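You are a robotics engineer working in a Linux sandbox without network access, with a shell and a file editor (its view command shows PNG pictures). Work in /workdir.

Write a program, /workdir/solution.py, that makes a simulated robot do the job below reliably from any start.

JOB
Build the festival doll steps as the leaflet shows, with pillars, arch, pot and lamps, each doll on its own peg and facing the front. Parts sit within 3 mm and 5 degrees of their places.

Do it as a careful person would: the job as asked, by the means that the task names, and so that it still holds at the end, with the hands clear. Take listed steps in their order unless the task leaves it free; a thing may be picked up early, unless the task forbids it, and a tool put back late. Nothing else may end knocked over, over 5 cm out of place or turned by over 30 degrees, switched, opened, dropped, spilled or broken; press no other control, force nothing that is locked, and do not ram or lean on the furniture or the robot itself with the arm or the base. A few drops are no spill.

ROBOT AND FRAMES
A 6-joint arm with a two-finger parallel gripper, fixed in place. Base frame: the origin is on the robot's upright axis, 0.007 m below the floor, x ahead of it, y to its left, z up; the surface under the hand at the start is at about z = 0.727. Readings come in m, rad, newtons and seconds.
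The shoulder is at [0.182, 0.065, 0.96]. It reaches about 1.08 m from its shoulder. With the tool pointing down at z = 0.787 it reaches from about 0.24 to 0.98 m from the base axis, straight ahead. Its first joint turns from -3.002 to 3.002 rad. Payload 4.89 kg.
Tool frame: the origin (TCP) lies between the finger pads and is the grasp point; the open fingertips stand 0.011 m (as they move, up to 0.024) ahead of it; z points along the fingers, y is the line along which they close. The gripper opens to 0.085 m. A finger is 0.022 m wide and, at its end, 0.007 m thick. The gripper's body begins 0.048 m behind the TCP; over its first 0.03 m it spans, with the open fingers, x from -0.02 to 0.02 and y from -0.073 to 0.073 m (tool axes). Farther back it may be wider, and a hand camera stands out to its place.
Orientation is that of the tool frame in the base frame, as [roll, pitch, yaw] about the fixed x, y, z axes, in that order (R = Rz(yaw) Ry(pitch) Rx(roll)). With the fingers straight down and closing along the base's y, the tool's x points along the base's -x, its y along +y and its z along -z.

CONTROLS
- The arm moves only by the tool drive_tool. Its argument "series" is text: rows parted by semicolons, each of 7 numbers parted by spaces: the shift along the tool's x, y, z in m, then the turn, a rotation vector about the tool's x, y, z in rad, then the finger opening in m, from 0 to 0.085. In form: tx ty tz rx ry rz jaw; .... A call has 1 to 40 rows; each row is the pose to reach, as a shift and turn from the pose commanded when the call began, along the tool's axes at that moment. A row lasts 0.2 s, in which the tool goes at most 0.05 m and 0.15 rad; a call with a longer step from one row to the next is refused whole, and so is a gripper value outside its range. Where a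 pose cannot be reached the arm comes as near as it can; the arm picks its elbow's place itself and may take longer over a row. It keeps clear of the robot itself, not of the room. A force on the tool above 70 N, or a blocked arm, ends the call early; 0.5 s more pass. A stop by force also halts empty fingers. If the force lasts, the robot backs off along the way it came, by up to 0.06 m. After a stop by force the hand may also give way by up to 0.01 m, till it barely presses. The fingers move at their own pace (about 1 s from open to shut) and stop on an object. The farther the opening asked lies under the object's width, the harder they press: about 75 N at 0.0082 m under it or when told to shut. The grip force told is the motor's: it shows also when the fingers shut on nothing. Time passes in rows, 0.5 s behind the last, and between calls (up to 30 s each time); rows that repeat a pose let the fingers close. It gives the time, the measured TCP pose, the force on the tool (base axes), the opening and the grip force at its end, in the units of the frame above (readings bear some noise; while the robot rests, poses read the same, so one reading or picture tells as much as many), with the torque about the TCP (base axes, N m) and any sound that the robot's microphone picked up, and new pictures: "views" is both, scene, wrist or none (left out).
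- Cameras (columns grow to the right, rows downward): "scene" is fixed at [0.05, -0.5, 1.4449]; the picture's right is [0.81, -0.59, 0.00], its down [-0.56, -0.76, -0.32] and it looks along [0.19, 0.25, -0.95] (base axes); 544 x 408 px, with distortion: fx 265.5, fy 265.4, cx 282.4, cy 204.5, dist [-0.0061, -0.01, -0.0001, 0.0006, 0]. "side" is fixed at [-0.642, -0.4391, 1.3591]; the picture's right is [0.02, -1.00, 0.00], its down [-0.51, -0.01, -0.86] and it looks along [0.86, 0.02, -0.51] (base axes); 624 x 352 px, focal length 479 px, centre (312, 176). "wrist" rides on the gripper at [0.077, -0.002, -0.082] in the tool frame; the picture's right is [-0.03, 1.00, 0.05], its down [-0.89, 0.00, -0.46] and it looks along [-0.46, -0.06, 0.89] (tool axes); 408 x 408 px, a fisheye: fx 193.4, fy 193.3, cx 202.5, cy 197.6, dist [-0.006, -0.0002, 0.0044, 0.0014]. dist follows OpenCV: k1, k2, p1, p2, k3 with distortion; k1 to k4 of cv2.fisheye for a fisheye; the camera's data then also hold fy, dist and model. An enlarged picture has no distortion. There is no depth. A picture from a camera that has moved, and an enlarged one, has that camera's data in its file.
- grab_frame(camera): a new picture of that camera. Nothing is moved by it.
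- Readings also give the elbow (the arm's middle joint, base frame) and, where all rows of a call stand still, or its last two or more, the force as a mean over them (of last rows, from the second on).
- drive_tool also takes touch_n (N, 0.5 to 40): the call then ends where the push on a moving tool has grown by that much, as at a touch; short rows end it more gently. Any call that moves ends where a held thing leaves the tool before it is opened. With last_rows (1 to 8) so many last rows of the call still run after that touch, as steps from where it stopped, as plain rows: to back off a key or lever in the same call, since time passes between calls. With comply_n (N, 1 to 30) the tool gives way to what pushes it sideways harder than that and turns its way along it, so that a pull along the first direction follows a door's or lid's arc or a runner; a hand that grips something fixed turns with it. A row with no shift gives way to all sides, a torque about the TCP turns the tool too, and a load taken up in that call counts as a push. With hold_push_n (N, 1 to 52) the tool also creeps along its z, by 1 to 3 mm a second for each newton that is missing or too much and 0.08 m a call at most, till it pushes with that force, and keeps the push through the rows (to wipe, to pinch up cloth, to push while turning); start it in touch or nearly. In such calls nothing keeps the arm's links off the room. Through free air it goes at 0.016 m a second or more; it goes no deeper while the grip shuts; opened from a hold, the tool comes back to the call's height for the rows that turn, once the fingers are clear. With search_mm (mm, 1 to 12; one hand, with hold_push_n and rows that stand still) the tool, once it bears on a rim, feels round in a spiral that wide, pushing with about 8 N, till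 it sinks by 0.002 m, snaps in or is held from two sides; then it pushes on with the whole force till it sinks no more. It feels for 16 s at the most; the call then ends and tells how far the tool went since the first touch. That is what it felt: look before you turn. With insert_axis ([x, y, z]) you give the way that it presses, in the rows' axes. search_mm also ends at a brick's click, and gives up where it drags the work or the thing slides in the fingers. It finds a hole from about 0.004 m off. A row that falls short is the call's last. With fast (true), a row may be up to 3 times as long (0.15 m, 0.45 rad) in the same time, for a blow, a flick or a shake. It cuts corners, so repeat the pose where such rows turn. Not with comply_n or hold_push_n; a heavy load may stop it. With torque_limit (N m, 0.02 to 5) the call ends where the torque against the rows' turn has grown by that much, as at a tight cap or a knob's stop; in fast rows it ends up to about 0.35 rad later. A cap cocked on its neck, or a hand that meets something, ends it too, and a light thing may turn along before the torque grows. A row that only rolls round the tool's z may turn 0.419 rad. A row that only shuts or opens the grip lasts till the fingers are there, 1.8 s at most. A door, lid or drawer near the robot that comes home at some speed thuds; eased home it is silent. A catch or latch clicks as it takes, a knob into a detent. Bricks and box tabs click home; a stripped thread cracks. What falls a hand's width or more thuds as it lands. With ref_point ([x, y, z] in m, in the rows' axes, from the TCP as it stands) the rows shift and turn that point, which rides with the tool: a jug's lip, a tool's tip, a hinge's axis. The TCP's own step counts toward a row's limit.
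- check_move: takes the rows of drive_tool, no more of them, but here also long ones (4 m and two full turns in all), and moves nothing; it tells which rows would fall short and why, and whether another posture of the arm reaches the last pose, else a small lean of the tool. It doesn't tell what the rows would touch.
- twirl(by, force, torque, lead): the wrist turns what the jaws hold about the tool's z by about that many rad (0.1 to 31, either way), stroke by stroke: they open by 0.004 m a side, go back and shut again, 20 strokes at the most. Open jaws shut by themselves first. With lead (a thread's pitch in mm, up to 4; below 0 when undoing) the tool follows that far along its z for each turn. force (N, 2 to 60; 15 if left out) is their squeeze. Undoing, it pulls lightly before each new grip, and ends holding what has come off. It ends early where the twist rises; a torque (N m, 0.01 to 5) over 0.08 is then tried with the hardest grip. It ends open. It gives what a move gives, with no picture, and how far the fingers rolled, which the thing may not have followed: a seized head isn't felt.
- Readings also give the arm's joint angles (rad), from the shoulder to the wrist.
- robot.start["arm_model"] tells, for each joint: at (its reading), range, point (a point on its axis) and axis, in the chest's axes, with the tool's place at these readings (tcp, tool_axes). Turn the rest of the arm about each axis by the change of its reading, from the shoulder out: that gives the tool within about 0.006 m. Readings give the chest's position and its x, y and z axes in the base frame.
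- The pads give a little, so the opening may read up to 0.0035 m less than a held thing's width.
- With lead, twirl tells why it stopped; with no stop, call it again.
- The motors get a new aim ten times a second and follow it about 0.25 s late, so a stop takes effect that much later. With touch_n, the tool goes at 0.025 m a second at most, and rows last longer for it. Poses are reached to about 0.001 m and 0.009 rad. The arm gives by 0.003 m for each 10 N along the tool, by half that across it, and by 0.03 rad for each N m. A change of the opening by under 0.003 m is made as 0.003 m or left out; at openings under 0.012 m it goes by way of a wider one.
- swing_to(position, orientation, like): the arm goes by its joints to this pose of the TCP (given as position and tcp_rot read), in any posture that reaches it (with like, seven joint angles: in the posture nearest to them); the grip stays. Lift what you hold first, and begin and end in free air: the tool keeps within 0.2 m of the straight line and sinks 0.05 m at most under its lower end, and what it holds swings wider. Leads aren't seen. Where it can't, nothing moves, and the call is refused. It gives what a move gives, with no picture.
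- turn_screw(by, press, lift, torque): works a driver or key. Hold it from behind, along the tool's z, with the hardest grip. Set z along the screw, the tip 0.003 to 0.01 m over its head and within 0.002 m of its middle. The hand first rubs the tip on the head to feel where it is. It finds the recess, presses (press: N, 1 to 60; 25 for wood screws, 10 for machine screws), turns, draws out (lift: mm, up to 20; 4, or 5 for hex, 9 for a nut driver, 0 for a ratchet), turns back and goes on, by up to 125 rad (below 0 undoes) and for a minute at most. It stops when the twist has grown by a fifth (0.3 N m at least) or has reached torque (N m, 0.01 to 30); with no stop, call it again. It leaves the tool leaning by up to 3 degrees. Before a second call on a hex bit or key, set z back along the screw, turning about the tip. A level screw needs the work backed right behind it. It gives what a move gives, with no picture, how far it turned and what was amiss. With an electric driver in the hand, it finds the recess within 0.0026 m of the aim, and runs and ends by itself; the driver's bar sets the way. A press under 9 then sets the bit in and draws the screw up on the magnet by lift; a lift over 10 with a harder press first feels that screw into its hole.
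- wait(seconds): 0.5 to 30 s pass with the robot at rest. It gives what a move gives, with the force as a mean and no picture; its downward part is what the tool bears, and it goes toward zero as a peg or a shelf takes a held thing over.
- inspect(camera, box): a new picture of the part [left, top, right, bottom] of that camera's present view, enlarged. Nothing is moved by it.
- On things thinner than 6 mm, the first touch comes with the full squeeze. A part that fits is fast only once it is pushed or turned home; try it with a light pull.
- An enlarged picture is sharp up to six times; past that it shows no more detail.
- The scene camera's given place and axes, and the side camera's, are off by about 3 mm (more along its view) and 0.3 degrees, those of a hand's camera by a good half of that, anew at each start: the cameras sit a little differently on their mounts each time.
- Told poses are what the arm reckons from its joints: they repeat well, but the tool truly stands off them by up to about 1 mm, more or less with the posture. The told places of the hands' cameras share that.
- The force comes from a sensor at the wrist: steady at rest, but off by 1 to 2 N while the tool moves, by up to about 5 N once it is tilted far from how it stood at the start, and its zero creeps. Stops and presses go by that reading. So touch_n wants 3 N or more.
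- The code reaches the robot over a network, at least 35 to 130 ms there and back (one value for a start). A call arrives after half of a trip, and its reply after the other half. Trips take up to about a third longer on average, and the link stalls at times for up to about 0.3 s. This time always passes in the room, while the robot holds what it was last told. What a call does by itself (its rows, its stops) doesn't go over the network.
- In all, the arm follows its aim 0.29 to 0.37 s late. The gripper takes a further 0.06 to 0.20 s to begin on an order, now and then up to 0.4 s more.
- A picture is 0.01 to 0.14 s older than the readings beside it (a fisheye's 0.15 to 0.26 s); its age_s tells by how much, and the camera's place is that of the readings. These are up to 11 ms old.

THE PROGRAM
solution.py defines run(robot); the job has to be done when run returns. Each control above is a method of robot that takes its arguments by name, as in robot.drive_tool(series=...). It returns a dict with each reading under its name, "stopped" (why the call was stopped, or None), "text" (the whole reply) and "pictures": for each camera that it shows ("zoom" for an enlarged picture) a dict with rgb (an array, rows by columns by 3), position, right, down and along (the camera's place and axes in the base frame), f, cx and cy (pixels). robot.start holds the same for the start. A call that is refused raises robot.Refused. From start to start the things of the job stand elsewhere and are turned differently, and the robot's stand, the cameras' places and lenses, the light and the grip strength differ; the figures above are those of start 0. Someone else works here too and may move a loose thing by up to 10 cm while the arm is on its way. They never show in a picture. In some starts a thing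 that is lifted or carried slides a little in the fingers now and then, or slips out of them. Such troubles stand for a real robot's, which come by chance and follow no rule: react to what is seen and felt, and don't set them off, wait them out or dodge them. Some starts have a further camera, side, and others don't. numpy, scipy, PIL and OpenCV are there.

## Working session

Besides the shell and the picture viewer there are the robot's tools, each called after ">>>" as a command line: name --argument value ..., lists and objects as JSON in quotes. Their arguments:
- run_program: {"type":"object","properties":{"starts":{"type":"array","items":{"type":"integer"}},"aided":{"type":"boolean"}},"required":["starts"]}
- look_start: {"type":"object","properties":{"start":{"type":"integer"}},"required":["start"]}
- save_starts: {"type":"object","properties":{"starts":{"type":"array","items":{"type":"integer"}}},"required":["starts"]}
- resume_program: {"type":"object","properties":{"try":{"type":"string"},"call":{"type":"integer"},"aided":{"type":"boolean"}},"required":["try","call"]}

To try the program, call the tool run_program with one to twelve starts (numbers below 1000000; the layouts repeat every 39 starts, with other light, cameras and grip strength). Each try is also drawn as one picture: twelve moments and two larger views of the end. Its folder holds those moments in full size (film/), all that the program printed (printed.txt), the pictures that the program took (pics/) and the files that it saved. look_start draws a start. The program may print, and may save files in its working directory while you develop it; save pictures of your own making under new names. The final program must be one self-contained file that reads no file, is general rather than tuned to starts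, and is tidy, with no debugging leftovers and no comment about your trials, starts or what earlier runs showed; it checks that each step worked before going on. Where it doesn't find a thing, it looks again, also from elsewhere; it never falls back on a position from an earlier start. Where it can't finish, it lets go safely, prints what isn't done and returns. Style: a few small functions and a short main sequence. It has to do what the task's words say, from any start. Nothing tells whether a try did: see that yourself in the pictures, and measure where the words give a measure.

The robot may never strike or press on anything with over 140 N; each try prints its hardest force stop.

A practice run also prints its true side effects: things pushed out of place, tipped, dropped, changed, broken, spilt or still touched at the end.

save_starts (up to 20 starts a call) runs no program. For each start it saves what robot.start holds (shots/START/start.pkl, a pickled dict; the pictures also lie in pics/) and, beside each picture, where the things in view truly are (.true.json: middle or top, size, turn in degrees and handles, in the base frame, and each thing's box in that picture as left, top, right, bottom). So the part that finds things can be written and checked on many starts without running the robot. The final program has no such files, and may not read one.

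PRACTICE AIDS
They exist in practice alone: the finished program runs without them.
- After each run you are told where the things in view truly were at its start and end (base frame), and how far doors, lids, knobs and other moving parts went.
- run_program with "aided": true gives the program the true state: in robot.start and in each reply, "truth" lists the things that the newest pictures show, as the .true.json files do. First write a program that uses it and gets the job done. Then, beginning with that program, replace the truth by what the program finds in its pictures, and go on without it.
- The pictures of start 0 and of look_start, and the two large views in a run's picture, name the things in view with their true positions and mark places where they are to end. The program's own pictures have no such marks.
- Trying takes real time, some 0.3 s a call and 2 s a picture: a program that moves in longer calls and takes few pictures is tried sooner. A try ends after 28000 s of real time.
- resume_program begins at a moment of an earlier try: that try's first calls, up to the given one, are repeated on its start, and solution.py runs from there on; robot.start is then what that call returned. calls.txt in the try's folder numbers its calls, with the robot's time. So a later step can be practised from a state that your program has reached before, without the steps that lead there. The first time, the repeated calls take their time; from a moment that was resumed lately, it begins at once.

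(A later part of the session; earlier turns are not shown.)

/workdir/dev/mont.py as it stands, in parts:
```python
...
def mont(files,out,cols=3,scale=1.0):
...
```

```bash
cd /workdir && grep "facing\|SEATED\|insert from" runs/018_start9/log.txt | tail -n 22 | cut -c1-120;  python3 -m dev.show 018_start9 54r 57r 57n 105r 32n 44n 51n 56 && cp v/a.png v/b.png && python3 -c "
from dev.mont import mont
import glob
mont(sorted(glob.glob('runs/018_start16/film/*'))[-1:]+sorted(glob.glob('runs/018_start16/pics/*.png'))[-1:],'v/a.png',2)"
```

```text
442/719   facing green q0.49 d-40.0 yaw -175.8
445/726   insert from [-0.2 -0.5 11.9][0.3 -0.0 -0.1] to [-0.0 -0.4 -0.1] F [0.1 -0.6 1.2] STOP
450/733   facing green q0.86 d41.5 yaw -94.1
453/736   facing green q0.80 d1.5 yaw -92.6
453/736 NOT SEATED green [0.2 -0.5 -0.7] tilt 0.6 turn 42.9
466/755   facing green q0.48 d43.0 yaw -92.3
470/764   insert from [0.4 0.1 11.1][0.1 -0.1 -0.2] to [0.0 -0.2 -0.3] F [0.5 0.2 0.2] STOP
475/771   facing green q0.87 d-45.0 yaw 179.3
478/774   facing green q0.81 d-1.0 yaw 178.3
478/774 NOT SEATED green [0.3 -0.2 -0.4] tilt 0.4 turn -46.1
491/793   facing green q0.48 d43.0 yaw -92.5
493/799   insert from [0.0 0.4 12.0][0.1 0.0 -0.2] to [0.2 0.1 1.1] F [0.3 0.0 0.9] STOP
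498/806   facing green q0.86 d-42.0 yaw -177.7
501/810   facing green q0.81 d1.0 yaw -176.7
501/810 NOT SEATED green [-0.1 0.8 -0.2] tilt 0.5 turn -41.2
514/829   facing green q0.49 d39.5 yaw -96.3
517/837   insert from [0.0 0.4 11.7][-0.0 0.2 0.0] to [0.1 0.9 -0.1] F [0.0 0.5 -0.1] STOP
522/843   facing green q0.86 d-41.5 yaw -177.0
525/846   facing green q0.81 d-1.0 yaw -178.0
525/846 NOT SEATED green [0.1 0.6 -0.2] tilt 0.4 turn -42.5
539/867   facing green q0.47 d43.0 yaw -92.6
541/873   insert from [-0.6 -0.2 12.1][0.2 0.2 0.1] to [-0.5 0.2 -0.1] F [0.2 0.1 0.0] STOP
```

View /workdir/v/b.png

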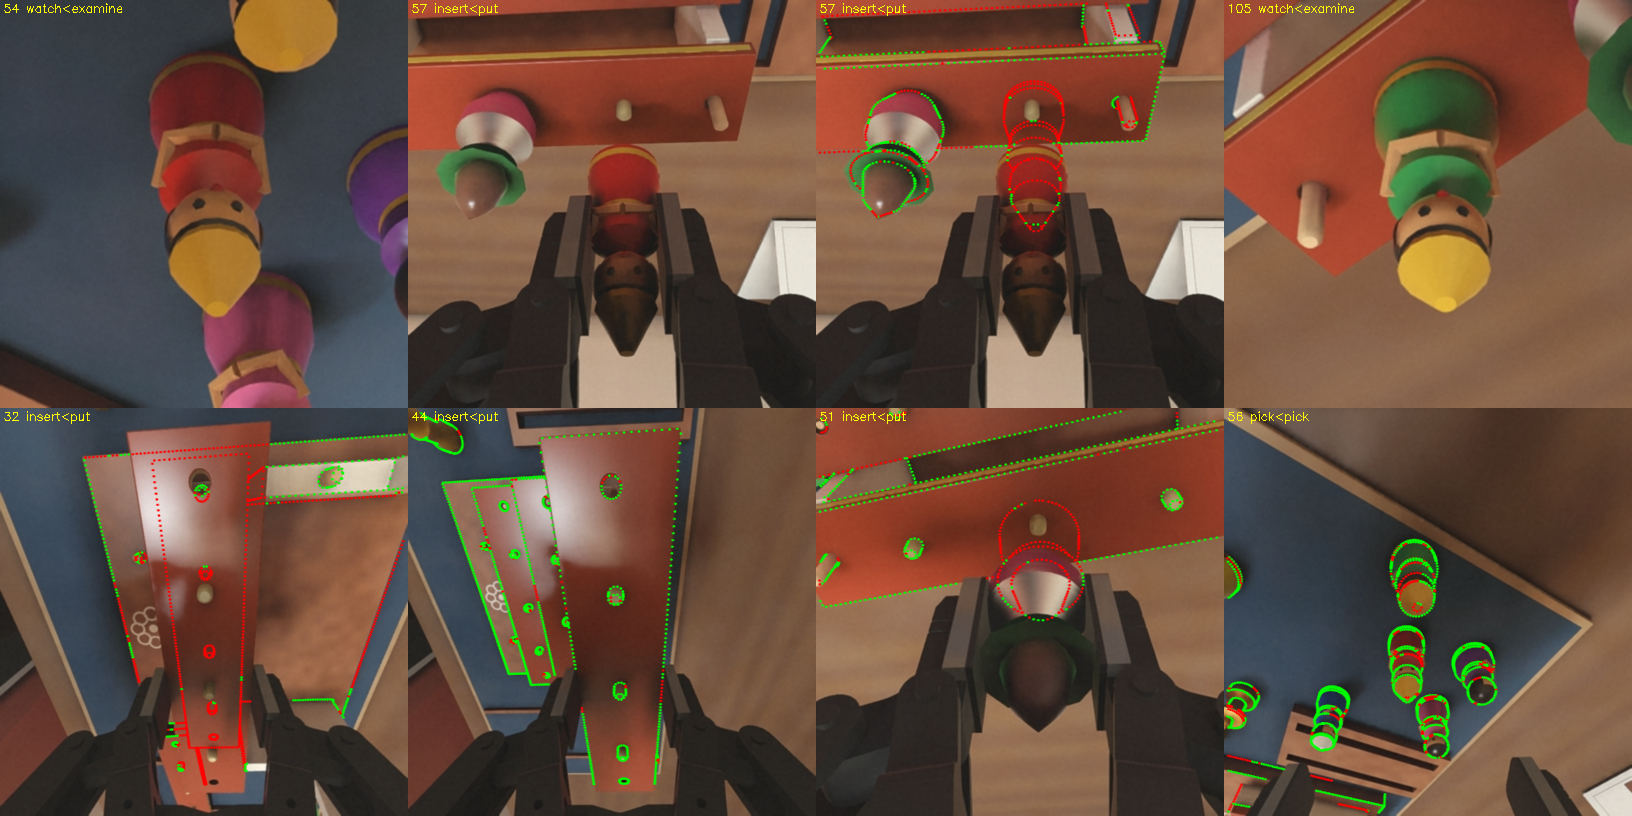

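View /workdir/v/a.png

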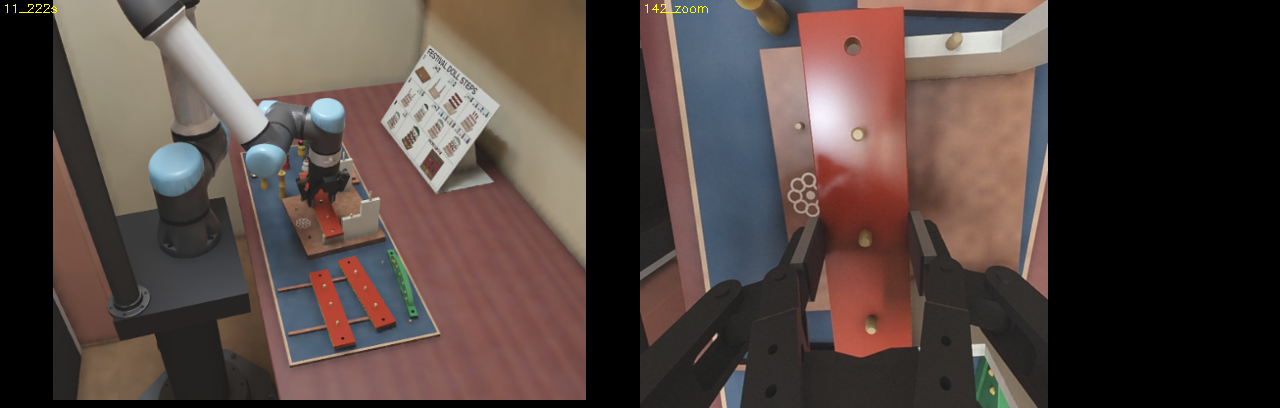

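```bash
cd /workdir && ls && wc -l src/*.py dev/*.py && cat mk.sh && cat src/a_geo.py src/b_shapes.py src/c_kit.py
```

```text
__pycache__
dev
mk.sh
pics
runs
shots
solution.py
src
start0
v
   68 src/a_geo.py
  147 src/b_shapes.py
   83 src/c_kit.py
  134 src/d_see.py
  126 src/e_find.py
  125 src/f_arm.py
  186 src/g_bench.py
  215 src/h_build.py
   43 dev/base.py
    6 dev/ed.py
   38 dev/geom.py
   63 dev/hook.py
   28 dev/lib.py
   13 dev/mont.py
   20 dev/ortho0.py
   13 dev/p1.py
   17 dev/p2.py
   20 dev/show.py
   27 dev/t1.py
   31 dev/t2.py
   16 dev/t3.py
    6 dev/t4.py
   32 dev/util.py
 1457 total
cd /workdir; if [ "$1" = final ]; then cat src/*.py > solution.py; else cat src/*.py dev/hook.py > solution.py; fi; python3 -m py_compile solution.py
"""Builds the festival doll steps.

Every part has a model of its edges, which is fitted to pictures of the hand's camera: to find the part, to
see how it sits in the fingers, to see its seat, and to check it afterwards. Models are in mm, the rest in m.
"""
from functools import cache, cached_property

import cv2
import numpy as np
from scipy import fft, ndimage
from scipy.optimize import linear_sum_assignment
from scipy.spatial.distance import cdist
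from scipy.spatial.transform import Rotation

MM = 0.001
DEG = np.pi / 180
UP = np.array([0.0, 0.0, 1.0])
norm, inverse = np.linalg.norm, np.linalg.inv


class Trouble(Exception):
    """A step did not work."""


# ---------------------------------------------------------------- poses

def pose(at=(0, 0, 0), yaw=0.0, pitch=0.0, roll=0.0):
    T = np.eye(4)
    T[:3, :3], T[:3, 3] = Rotation.from_euler("xyz", [roll, pitch, yaw]).as_matrix(), at
    return T


def apply(T, points):
    return np.asarray(points) @ T[:3, :3].T + T[:3, 3]


def moved(T, shift=(0, 0, 0), turn=(0, 0, 0)):
    """T shifted, and turned about its own origin, both in the outer axes."""
    out = T.copy()
    out[:3, :3] = Rotation.from_rotvec(turn).as_matrix() @ T[:3, :3]
    out[:3, 3] += shift
    return out


def turn_between(A, B):
    return Rotation.from_matrix(B[:3, :3] @ A[:3, :3].T).as_rotvec()


def heading(T):
    return np.arctan2(T[1, 0], T[0, 0])


def tilt(T):
    return np.arccos(np.clip(T[2, 2], -1, 1))


def wrap(angle):
    return (angle + np.pi) % (2 * np.pi) - np.pi


def toward(yaw):
    return np.stack([np.cos(yaw), np.sin(yaw), np.zeros_like(yaw, float)], -1)


def unit(v):
    return v / (norm(v, axis=-1, keepdims=True) + 1e-12)


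# ---------------------------------------------------------------- shapes

def ray_box(box, points, eye):
    """The stretch of each line from a point (0) to the eye (1) that lies in the box."""
    ends = (box[:, None] - points) / (eye - points + 1e-9)
    return np.maximum(ends.min(0).max(1), 0), np.minimum(ends.max(0).min(1), 1)


def box_gap(box, points):
    return norm(np.maximum(np.maximum(box[0] - points, points - box[1]), 0), axis=-1)


def block(x0, x1, y0, y1, z0, z1):
    return np.sort(np.array([[x0, y0, z0], [x1, y1, z1]], float), axis=0)


def box_skin(box, step=6.0):
    axes = [np.linspace(a, b, int((b - a) / step) + 2) for a, b in box.T]
    grid = np.stack(np.meshgrid(*axes), -1).reshape(-1, 3)
    return grid[np.isclose(grid[:, None], box).any((1, 2))]


class Lathe:
    """An upright turned piece; its profile is rows of (z, radius, colour of the band below)."""

    def __init__(self, rows, at=(0, 0, 0)):
        self.at = np.array(at, float)
        self.z, self.r = np.array([row[:2] for row in rows], float).T
        self.colours = np.array([row[2] for row in rows[1:]])
        self.slope = unit(np.stack([np.diff(self.z), np.diff(self.r)], 1))
        self.box = block(-self.r.max(), self.r.max(), -self.r.max(), self.r.max(), self.z[0], self.z[-1]) + self.at

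    def levels(self, step):
        """Band number, z and radius at even steps along the profile."""
        run = np.r_[0, np.cumsum(np.hypot(np.diff(self.z), np.diff(self.r)))]
        at = np.arange(step / 2, run[-1], step)
        return np.searchsorted(run, at) - 1, np.interp(at, run, self.z), np.interp(at, run, self.r)

    def circles(self, z, r, step):
        """Points round these circles: circle number, point, outward direction."""
        counts = np.maximum(2 * np.pi * r / step, 4).astype(int) // 2 * 2
        which = np.repeat(np.arange(len(r)), counts)
        out = toward(np.concatenate([(np.arange(n) + 0.5) * 2 * np.pi / n for n in counts]))
        return which, self.at + out * r[which, None] + UP * z[which, None], out

    def skin(self, step):
        band, z, r = self.levels(step)
        which, points, out = self.circles(z, r, step)
        band = band[which]
        return points, out * self.slope[band, :1] - UP * self.slope[band, 1:], self.colours[band]

    def edges(self, eye):
        """Rims, colour borders and the two flanks as seen from the eye: points and tangents."""
        below, above = np.vstack([[0, 1], self.slope]), np.vstack([self.slope, [0, -1]])
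        marked = ((below * above).sum(1) < 0.6) | np.r_[False, self.colours[1:] != self.colours[:-1], False]
        which, rims, out = self.circles(self.z, self.r, 1.5)
        faces = [((out * s[which, :1] - UP * s[which, 1:]) * (eye - rims)).sum(1) > 0 for s in (below, above)]
        keep = ((faces[0] != faces[1]) | (marked[which] & faces[0])) & (self.r[which] > 0.5)
        points, tangents = [rims[keep]], [np.cross(UP, out[keep])]
        band, z, r = self.levels(1.3)
        to_eye, (dz, dr) = eye - self.at, self.slope[band].T
        cos = (r + dr * (to_eye[2] - z) / (dz + 1e-9)) / (norm(to_eye[:2]) + 1e-9)
        ok = abs(cos) < 0.93
        for sign in (-1, 1):
            out = toward(np.arctan2(to_eye[1], to_eye[0]) + sign * np.arccos(cos[ok]))
            points.append(self.at + out * r[ok, None] + UP * z[ok, None])
            tangents.append(out * dr[ok, None] + UP * dz[ok, None])
        return np.vstack(points), np.vstack(tangents)

    def hides(self, points, eye):
        t0, t1 = ray_box(self.box, points, eye)
        hit = t0 < t1
        t = np.linspace(t0[hit], t1[hit], 24)[..., None]
        p = points[hit] * (1 - t) + eye * t - self.at
        inside = np.hypot(p[..., 0], p[..., 1]) < np.interp(p[..., 2], self.z, self.r) - 0.2
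        hit[hit] = (inside & (p[..., 2] < self.z[-1] - 0.1)).any(0)
        return hit


class Shape:
    """A rigid thing: the lines that show on it, and the boxes and turned pieces that fill it."""

    def __init__(self, lines=(), boxes=(), lathes=()):
        self.boxes, self.lathes = list(boxes), list(lathes)
        self.solids = self.boxes + [lathe.box for lathe in self.lathes]
        self.box = np.array([np.min(self.solids, (0, 1)), np.max(self.solids, (0, 1))])
        points, tangents = [np.empty((0, 3))], [np.empty((0, 3))]
        for line in lines:
            for a, b in zip(np.array(line[:-1], float), np.array(line[1:], float)):
                n = max(1, int(norm(b - a) / 2.5))
                points.append(a + np.outer((np.arange(n) + 0.5) / n, b - a))
                tangents.append(np.tile(unit(b - a), (n, 1)))
        self.drawn = np.vstack(points), np.vstack(tangents)

    @cached_property
    def cloud(self):
        return np.vstack([box_skin(b) for b in self.boxes] + [lathe.skin(3.5)[0] for lathe in self.lathes])

    @cached_property
    def corners(self):
        return np.vstack([box_skin(b, np.inf) for b in self.solids])

    def gap(self, points):
        """How near the points come, counted up to 30 mm."""
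        near = points[box_gap(self.box, points) < 30]
        return min(box_gap(box, near).min(initial=30) for box in self.solids)

    def hides(self, points, eye):
        hidden = np.zeros(len(points), bool)
        if np.less(*ray_box(self.box, points, eye)).any():
            for box in self.boxes:
                hidden |= np.less(*ray_box(box + [[0.05], [-0.05]], points, eye))
            for lathe in self.lathes:
                hidden |= lathe.hides(points, eye)
        return hidden

    def edges(self, eye):
        points, tangents = map(np.vstack, zip(self.drawn, *(lathe.edges(eye) for lathe in self.lathes)))
        seen = ~self.hides(points, eye)
        return points[seen], tangents[seen]


def ring(x, y, z, r, n=20):
    return (x, y, z) + r / np.cos(np.pi / n) * toward(np.linspace(0, 2 * np.pi, n + 1))


def frame(x, y, z, half_x, half_y):
    return [(x + i * half_x, y + j * half_y, z) for i, j in ((1, 1), (1, -1), (-1, -1), (-1, 1), (1, 1))]


def faces(outline, half):
    """An outline in x and z, drawn on both faces of a plate."""
    return [[(x, y, z) for x, z in outline] for y in (-half, half)]


def plate(outline, half):
    return faces(outline + outline[:1], half) + [[(x, -half, z), (x, half, z)] for x, z in outline]


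def bar(half_x, half_y, height):
    return plate([(-half_x, 0), (half_x, 0), (half_x, height), (-half_x, height)], half_y)


def peg(x, y, z, height, r):
    return Lathe([(0, r, ""), (height - 2, r, "wood"), (height, r - 1.2, "wood"), (height + 0.01, 0, "wood")], (x, y, z))


# ---------------------------------------------------------------- the kit and the hand (x is a part's front)

PLINTH_TOP, SLOT_DEPTH, SLOT_X, SPAN, LAMP_X, LAMP_Y = 18, 12, -17.5, 95, 82, 60
STEPS = ((50, 42), (0, 82), (-50, 122))
TREAD_TOP, DOLL_PITCH, PILLAR_TOP = 10, 55, 88


class Doll(Shape):
    def __init__(self, dress, band, radius, neck, hat=None, height=None):
        self.neck, self.waist, self.head, self.hatted = neck, 0.625 * neck, neck + 8.5, hat is not None
        rows = [(0, radius, ""), (2, radius, dress), (5, radius, band), (11, radius, dress),
                (self.waist - 1.3, 9.9, dress), (self.waist + 1.3, 9.9, band), (neck - 5, 10.7, dress),
                (neck, 4.8, dress)]
        for angle in np.arange(-45, 31 if hat else 91, 15):
            r = 9.2 if angle < -30 else 9.45 if angle < 15 else 9.7
            rows.append((self.head + r * np.sin(angle * DEG), r * np.cos(angle * DEG), "head"))
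        if hat:
            rows += [(self.head + 5.7, 8, "head"), (self.head + 7.7, 8.7, hat), (height, 2, hat), (height + 0.01, 0, hat)]
        super().__init__(lathes=[Lathe(rows)])


def make_kit():
    stairs = [(-75, 0), (75, 0)] + [(x + dx, z) for x, z in STEPS for dx in (25, -25)]
    crest = [(79 * np.cos(a), 12 + 34 * np.sin(a)) for a in np.linspace(0, np.pi, 15)]
    return {
        "plinth": Shape(bar(107.5, 120, PLINTH_TOP) + [frame(SLOT_X, y, PLINTH_TOP, 75.5, 5.5) for y in (-SPAN, SPAN)],
                        [block(-107.5, 107.5, -120, 120, 0, PLINTH_TOP)],
                        [peg(LAMP_X, y, PLINTH_TOP, 8, 3.3) for y in (-LAMP_Y, LAMP_Y)]),
        "side": Shape(plate(stairs, 5), [block(-75, x + 25, -5, 5, 0, z) for x, z in STEPS],
                      [peg(x, 0, z, height, 3) for (x, z), height in zip(STEPS, (9, 9, 28))]),
        "tread": Shape(bar(110, 24, TREAD_TOP) + [ring(x, 0, TREAD_TOP, 3.6) for x in (-SPAN, SPAN)],
                       [block(-110, 110, -24, 24, 0, TREAD_TOP)],
                       [peg(k * DOLL_PITCH, 0, TREAD_TOP, 8, 3.3) for k in (-1, 0, 1)]),
        "arch": Shape(bar(108, 9, 12) + faces(crest, 6) + [ring(x, 0, 12, 3.6) for x in (-SPAN, SPAN)],
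                      [block(-108, 108, -9, 9, 0, 12)] + [block(-x, x, -6, 6, 0, z) for x, z in crest[1:7]]),
        "pillar": Shape(lathes=[Lathe([(z, r, "gold") for z, r in (
            (0, 11), (14, 11), (20, 8), (42, 8), (46, 9.7), (50, 8), (76, 8), (80, 11), (PILLAR_TOP, 11),
            (PILLAR_TOP + 0.01, 3), (95, 3), (97, 1.8), (97.01, 0))])]),
        "lamp": Shape(lathes=[Lathe([(z, r, "brass") for z, r in (
            (0, 12), (9.6, 12), (13.2, 5.9), (24.1, 5.9), (29, 11.2), (32.1, 11.2), (33, 3), (38, 3.9), (45.8, 0))])]),
        "pot": Shape(lathes=[Lathe([
            (0, 10.7, ""), (11.2, 15.8, "silver"), (22.3, 14.7, "silver"), (30, 7.8, "silver"), (34.8, 11.6, "silver"),
            (35, 7.8, "silver"), (42.7, 14.5, "leaf"), (42.8, 9.5, "leaf"), (43.5, 9.8, "bud"), (53.7, 6.9, "bud"),
            (61, 0, "bud")])]),
        "red": Doll("red", "gold", 13, 39, "gold", 67.5),
        "green": Doll("green", "gold", 14, 37, "gold", 62.5),
        "blue": Doll("blue", "white", 13, 37, "white", 59.5),
        "yellow": Doll("yellow", "red", 13, 37, "red", 59.5),
        "pink": Doll("pink", "gold", 14, 39),
        "orange": Doll("orange", "green", 14, 37),
        "white": Doll("white", "red", 15, 31),
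        "purple": Doll("purple", "gold", 15, 31),
    }


KIT = make_kit()
COUNTS = {"side": 2, "tread": 3, "pillar": 2, "lamp": 2}
RACK = Shape(boxes=[block(-85, 85, a, b, 0, 12) for a, b in ((-44, -33), (-19, 19), (33, 44))])
LEAFLET_ROOM = Shape(boxes=[block(-250, 450, -1, 0, 0, 320)])


def fingertips(opening):
    """How far the fingertips stand ahead of the TCP at an opening, both in mm."""
    return np.sqrt(57 ** 2 - (opening / 2 - 6) ** 2) - 32.7


@cache
def hand_shape(opening, camera=False):
    half, tip = opening / 2, fingertips(opening)
    boxes = [block(-20, 20, -42, 42, -48, -100), block(-38, 38, -38, 38, -100, -210),
             block(-55, -30, -20, 20, -84, -124)]
    if camera:
        boxes += [block(56, 104, -22, 22, -76, -125), block(30, 90, -20, 20, -100, -150)]
    for s in (-1, 1):
        boxes += [block(-11, 11, s * half, s * (half + 7), tip, tip - 38),
                  block(-8, 8, s * half, s * (half + 14), tip - 6, tip - 38),
                  block(-14, 14, s * half, s * (half + 15), tip - 36, tip - 44),
                  block(-14, 14, s * half, s * (half + 34), tip - 43, tip - 58),
                  block(-19, 19, s * min(half, 12), s * (half + 42), tip - 58, -55),
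                  block(-20, 20, 0, s * 71, -52, -90)]
    return Shape(boxes=boxes)
```

```bash
cd /workdir && cat src/d_see.py src/e_find.py
```

```text
# ---------------------------------------------------------------- fitting models to pictures

class Body:
    """A shape at a pose; size is the metres that one of the shape's units measures."""

    def __init__(self, shape, T=None, size=MM):
        self.shape, self.T, self.size = shape, T, size

    def outer(self, points):
        return apply(self.T, np.asarray(points) * self.size)

    def inner(self, points):
        return apply(inverse(self.T), points) / self.size

    def hides(self, points, eye):
        return self.shape.hides(self.inner(points), self.inner(eye))


class View:
    """An enlarged (pinhole) picture; lens holds the corrections to the camera's told place, axes and focus."""

    def __init__(self, picture, lens=None, hand=None):
        self.rgb = cv2.GaussianBlur(picture["rgb"].astype(np.float32), (0, 0), 0.7)
        self.told = np.eye(4)
        axes = np.stack([picture[k] for k in ("right", "down", "along")], 1)
        self.told[:3, :3], self.told[:3, 3] = Rotation.from_matrix(axes).as_matrix(), picture["position"]
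        self.told_f, self.centre, self.hand = picture["f"], np.array([picture["cx"], picture["cy"]]) - 0.5, hand
        self.correct(np.zeros(7) if lens is None else lens)

    def correct(self, lens):
        self.T = self.told @ moved(np.eye(4), lens[:3], lens[3:6])
        self.f, self.eye = self.told_f * (1 + lens[6]), self.T[:3, 3]

    def project(self, points):
        c = (points - self.eye) @ self.T[:3, :3]
        return self.centre + self.f * c[..., :2] / np.maximum(c[..., 2:], 1e-3)

    def shows(self, points, others=()):
        uv = self.project(points)
        seen = ((uv > 3) & (uv < np.array(self.rgb.shape[1::-1]) - 4)).all(-1)
        for body in [*others, self.hand]:
            if body is not None and seen.any():
                seen[seen] = ~body.hides(points[seen], self.eye)
        return seen


def sample(image, uv):
    """The image's values at an array of pixel positions."""
    flat = np.asarray(uv, np.float32).reshape(-1, 2)
    rows = np.pad(flat, ((0, 1024 - len(flat) % 1024), (0, 0))).reshape(-1, 1024, 2)
    out = cv2.remap(image, rows, None, cv2.INTER_LINEAR, borderMode=cv2.BORDER_REPLICATE)
    return out.reshape(-1, *image.shape[2:])[:len(flat)].reshape(*np.shape(uv)[:-1], *image.shape[2:])


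def edges_across(view, uv, normal, reach):
    """For each point, the places along its normal (in pixels) where the colour jumps, and how plainly."""
    steps = np.arange(-reach - 2, reach + 3)
    line = uv[:, None] + steps[:, None] * normal[:, None]
    along = normal[:, None, ::-1] * [1, -1]
    colour = sum(sample(view.rgb, line + k * along) for k in (-1.5, 0, 1.5)) / 3
    jump = norm(colour[:, 2:] - colour[:, :-2], axis=-1)
    a, b, c = jump[:, :-2], jump[:, 1:-1], jump[:, 2:]
    peak = (b > a) & (b >= c)
    contrast = b / (colour[:, 2:-2].max(-1) + 40)
    places = steps[2:-2] + peak * 0.5 * (c - a) / np.maximum(2 * b - a - c, 1e-6)
    return places, peak * contrast ** 2 / (contrast ** 2 + 0.08 ** 2)


class Traces:
    """A body's visible edges in one view, with the picture's edges beside them (in m)."""

    def __init__(self, body, view, others, reach):
        points, tangents = body.shape.edges(body.inner(view.eye))
        seen = view.shows(body.outer(points), others)
        self.view, self.points = view, points[seen]
        there = body.outer(self.points)
        self.uv = view.project(there)
        self.normal = unit(view.project(body.outer(self.points + tangents[seen])) - self.uv)[:, ::-1] * [1, -1]
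        self.pixel = ((there - view.eye) @ view.T[:3, 2]) ** 2 / norm(there - view.eye, axis=1) / view.f
        if len(there):
            pixels = int(np.clip(reach / np.median(self.pixel), 3, 60))
            places, self.plain = edges_across(view, self.uv, self.normal, pixels)
            self.places = places * self.pixel[:, None]

    def shifts(self, body):
        return ((self.view.project(body.outer(self.points)) - self.uv) * self.normal).sum(1) * self.pixel

    def pull(self, shifts, slack):
        """Where the nearby edges draw each point, and how surely (0 to 1)."""
        slack = np.maximum(slack, 0.6 * self.pixel)[:, None]
        w = self.plain * np.exp(-0.5 * ((self.places - shifts[:, None]) / slack) ** 2)
        total = w.sum(1) + 1e-12
        return (w * self.places).sum(1) / total, 1.25 * total / (total + 0.25)


def fit(body, views, spread, reach=4 * MM, others=(), lens=None):
    """Lays the body's edges on those in the views and returns the share of them that are there.

    spread tells how far each figure may be off: x, y, z and three turns in the body's axes, then, when
    the camera is being calibrated, the body's size and the seven figures of the lens.
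    """
    spread = np.array(spread, float)
    spread[5] *= bool(body.shape.boxes)
    T, size, first_lens = body.T, body.size, np.copy(lens)
    free = np.eye(len(spread))[spread > 0] * spread

    def take(x):
        d = x @ free
        body.T = T @ moved(np.eye(4), d[:3], d[3:6])
        if lens is not None:
            body.size, lens[:] = size * (1 + d[6]), first_lens + d[7:]
            for view in views:
                view.correct(lens)

    x, sure = np.zeros(len(free)), [0.0]
    for wide, narrow in ((reach / 2, reach / 6), (reach / 5, 0.3 * MM), (0.4 * MM, 0.25 * MM)):
        traces = [t for t in (Traces(body, view, others, 2.5 * wide) for view in views) if len(t.points)]
        if sum(len(t.points) for t in traces) < 25:
            return 0.0
        slopes = []
        for step in np.eye(len(x)) * 0.01:
            take(x + step)
            slopes.append([t.shifts(body) / 0.01 for t in traces])
        slopes = [np.stack(s, 1) for s in zip(*slopes)]
        J, dx = np.vstack(slopes), np.zeros(len(x))
        for slack in np.geomspace(wide, narrow, 10):
            goal, sure = map(np.concatenate, zip(*(t.pull(s @ dx, slack) for t, s in zip(traces, slopes))))
            JW = J.T * sure / (2.5 * slack) ** 2
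            dx = np.linalg.solve(JW @ J + np.eye(len(x)), JW @ goal - x)
        x = x + dx
        take(x)
    return float(np.mean(sure))


# ---------------------------------------------------------------- finding things

TABLE_Z, MAT, KIT_SIZE = 0.73, np.array([0.77, 0.32]), 0.96 * MM
PALETTE = {
    "red": (128, 47, 51), "green": (48, 88, 54), "blue": (44, 58, 94), "yellow": (125, 98, 46),
    "pink": (124, 65, 88), "orange": (128, 65, 47), "white": (160, 148, 140), "purple": (77, 52, 90),
    "gold": (145, 112, 58), "brass": (160, 130, 75), "silver": (100, 98, 100), "leaf": (50, 100, 65),
    "bud": (120, 82, 56), "head": (52, 46, 44)}


def tone(rgb):
    """Two hues and the brightness, on a log scale."""
    c = np.log(np.asarray(rgb, np.float32) + 12)
    return np.stack([c[..., 0] - c[..., 1], c[..., 2] - c[..., 1], c.max(-1)], -1)


def mat_likeness(rgb):
    red, blue, _ = np.moveaxis(tone(rgb), -1, 0)
    return np.clip((blue - red) / 0.2, 0, 1) * (red < 0.08) * (blue > -0.05)


def coat(body, view, others, step):
    """The points of a turned part that face the camera: own place, colour name, colour seen."""
    points, normals, names = body.shape.lathes[0].skin(step)
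    eye = body.inner(view.eye)
    seen = (unit(eye - points) * normals).sum(1) > 0.3
    seen[seen] = ~body.shape.hides(points[seen], eye) & view.shows(body.outer(points[seen]), others)
    return points[seen], names[seen], sample(view.rgb, view.project(body.outer(points[seen])))


def colour_match(body, views, others):
    _, names, rgb = map(np.concatenate, zip(*(coat(body, view, others, 3.0) for view in views)))
    if len(names) < 20:
        return 0.0
    off = (tone(rgb) - tone([PALETTE[name] for name in names])) / (0.2, 0.24, 0.5)
    return float(np.mean(1 / (1 + (off ** 2).sum(1) / 6) ** 3))


class Survey:
    """A patch of the table, seen in some views, in which shapes are sought at all places and turns."""

    def __init__(self, views, T, extent, cell=1.5 * MM):
        self.views, self.T, self.cell, self.fields = views, T, cell, {}
        x, y = np.meshgrid(*(np.arange(-e / 2, e / 2, cell) for e in extent))
        self.grid = apply(T, np.stack([x, y, 0 * x], -1)).astype(np.float32)
        self.padded = [fft.next_fast_len(n + 64) for n in x.shape]

    def mean(self, height, measure):
        """A measure of the pictures as they look from above at a height, averaged over the views."""
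        points, total, count = self.grid + np.float32(height * UP), 0, 0
        for view in self.views:
            seen = view.shows(points[::4, ::4]).repeat(4, 0).repeat(4, 1)[:len(points), :points.shape[1]]
            total, count = total + seen * measure(sample(view.rgb, view.project(points))), count + seen
        return total / np.maximum(count, 1)

    def bare_spots(self):
        bare = ndimage.median_filter(self.mean(0, mat_likeness), 3) > 0.3
        return self.grid[::10, ::10][ndimage.distance_transform_edt(bare)[::10, ::10] * self.cell > 0.022]

    def field(self, level):
        """The spectrum of the edge directions at a height in mm."""
        def directions(rgb):
            g = cv2.Sobel(rgb, -1, 1, 0) + 1j * cv2.Sobel(rgb, -1, 0, 1)
            g = (g * g).sum(-1) / (4 * (rgb.mean(-1) + 50)) ** 2
            return g / (abs(g) + 0.12 ** 2)

        if level not in self.fields:
            self.fields[level] = fft.fft2(self.mean(level * MM, directions).astype(np.complex64), self.padded)
        return self.fields[level]

    def sweep(self, body, rest, yaws, count):
        """The likeliest poses of a body that lies as rest tells, each with a score."""
        lying = Body(body.shape, rest, body.size)
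        points, tangents = body.shape.edges(lying.inner(100 * UP))
        points, tangents = lying.outer(points), tangents @ rest[:3, :3].T
        level = abs(tangents[:, 2]) < 0.6
        spot, way = points[level, :2] @ [1, 1j] / self.cell, unit(tangents[level, :2]) @ [1j, -1]
        heights = np.round(points[level, 2] / (4 * MM)) * 4
        rows, columns = self.grid.shape[:2]
        best, turn = np.zeros((2, rows, columns), np.float32)
        for yaw in yaws:
            at, spectrum = np.round(spot * np.exp(1j * yaw)), 0
            for height in np.unique(heights):
                stencil, k = np.zeros(self.padded, np.complex64), heights == height
                np.add.at(stencil, (at[k].imag.astype(int), at[k].real.astype(int)), way[k] ** 2 * np.exp(2j * yaw))
                spectrum = spectrum + self.field(height) * fft.fft2(stencil).conj()
            score = fft.ifft2(spectrum).real[:rows, :columns] / len(spot)
            turn[score > best], best = yaw, np.maximum(best, score)
        peaks = np.argwhere((best == ndimage.maximum_filter(best, int(0.02 / self.cell))) & (best > 0.08))
        peaks = sorted(map(tuple, peaks), key=lambda k: -best[k])[:count]
        return [(best[k], pose(self.grid[k], heading(self.T) + turn[k]) @ rest) for k in peaks]


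def find_mat(views):
    """The rough pose of the blue mat, with x along it, and how well it stands out."""
    survey = Survey(views, pose((0.3, 0, TABLE_Z)), (1.8, 2.2), 0.01)
    blue = survey.mean(0, mat_likeness).astype(np.float32)
    y, x = np.mgrid[-0.5:0.505:0.01, -0.5:0.505:0.01]
    found = []
    for yaw in np.arange(0, np.pi, 2 * DEG):
        p = (x + 1j * y) * np.exp(-1j * yaw)
        out = np.maximum(abs(p.real) - MAT[0] / 2, abs(p.imag) - MAT[1] / 2)
        inside, around = (out < 0) & (out > -0.07), (out > 0) & (out < 0.04)
        score = cv2.filter2D(blue, -1, inside / inside.sum() - around / around.sum(), borderType=cv2.BORDER_CONSTANT)
        found.append((score.max(), pose(survey.grid.reshape(-1, 3)[score.argmax()], yaw)))
    return max(found, key=lambda f: f[0])


def find_facing(doll, views, others):
    """Turns a doll's pose about its axis so that face and arms match the views; returns how well they do."""
    shape, yaws = doll.shape, np.arange(-180, 180, 0.5) * DEG
    points, _, rgb = map(np.concatenate, zip(*(coat(doll, view, others, 0.6) for view in views)))
    z = points[:, 2] - shape.head
    head = (z > -5.5) & (z < 3.8)
    if head.sum() < 60:
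        return 0.0
    z, colour = z[head], tone(rgb[head])
    off = abs(wrap(np.arctan2(points[head, 1], points[head, 0]) - yaws[:, None])) / DEG
    eye = np.hypot((off - 24) * DEG * 9.5, z - 0.5)
    expected = np.clip((79 - off) / 4, -1, 1) * np.clip((eye - 1.25) / 0.4, -1, 1)
    skin = np.clip((colour[:, 0] - colour[:, 1] - 0.36) / 0.2, -1, 1)
    score = expected @ skin / len(skin)
    doll.T = doll.T @ pose(yaw=yaws[score.argmax()])
    return float(score.max())
```

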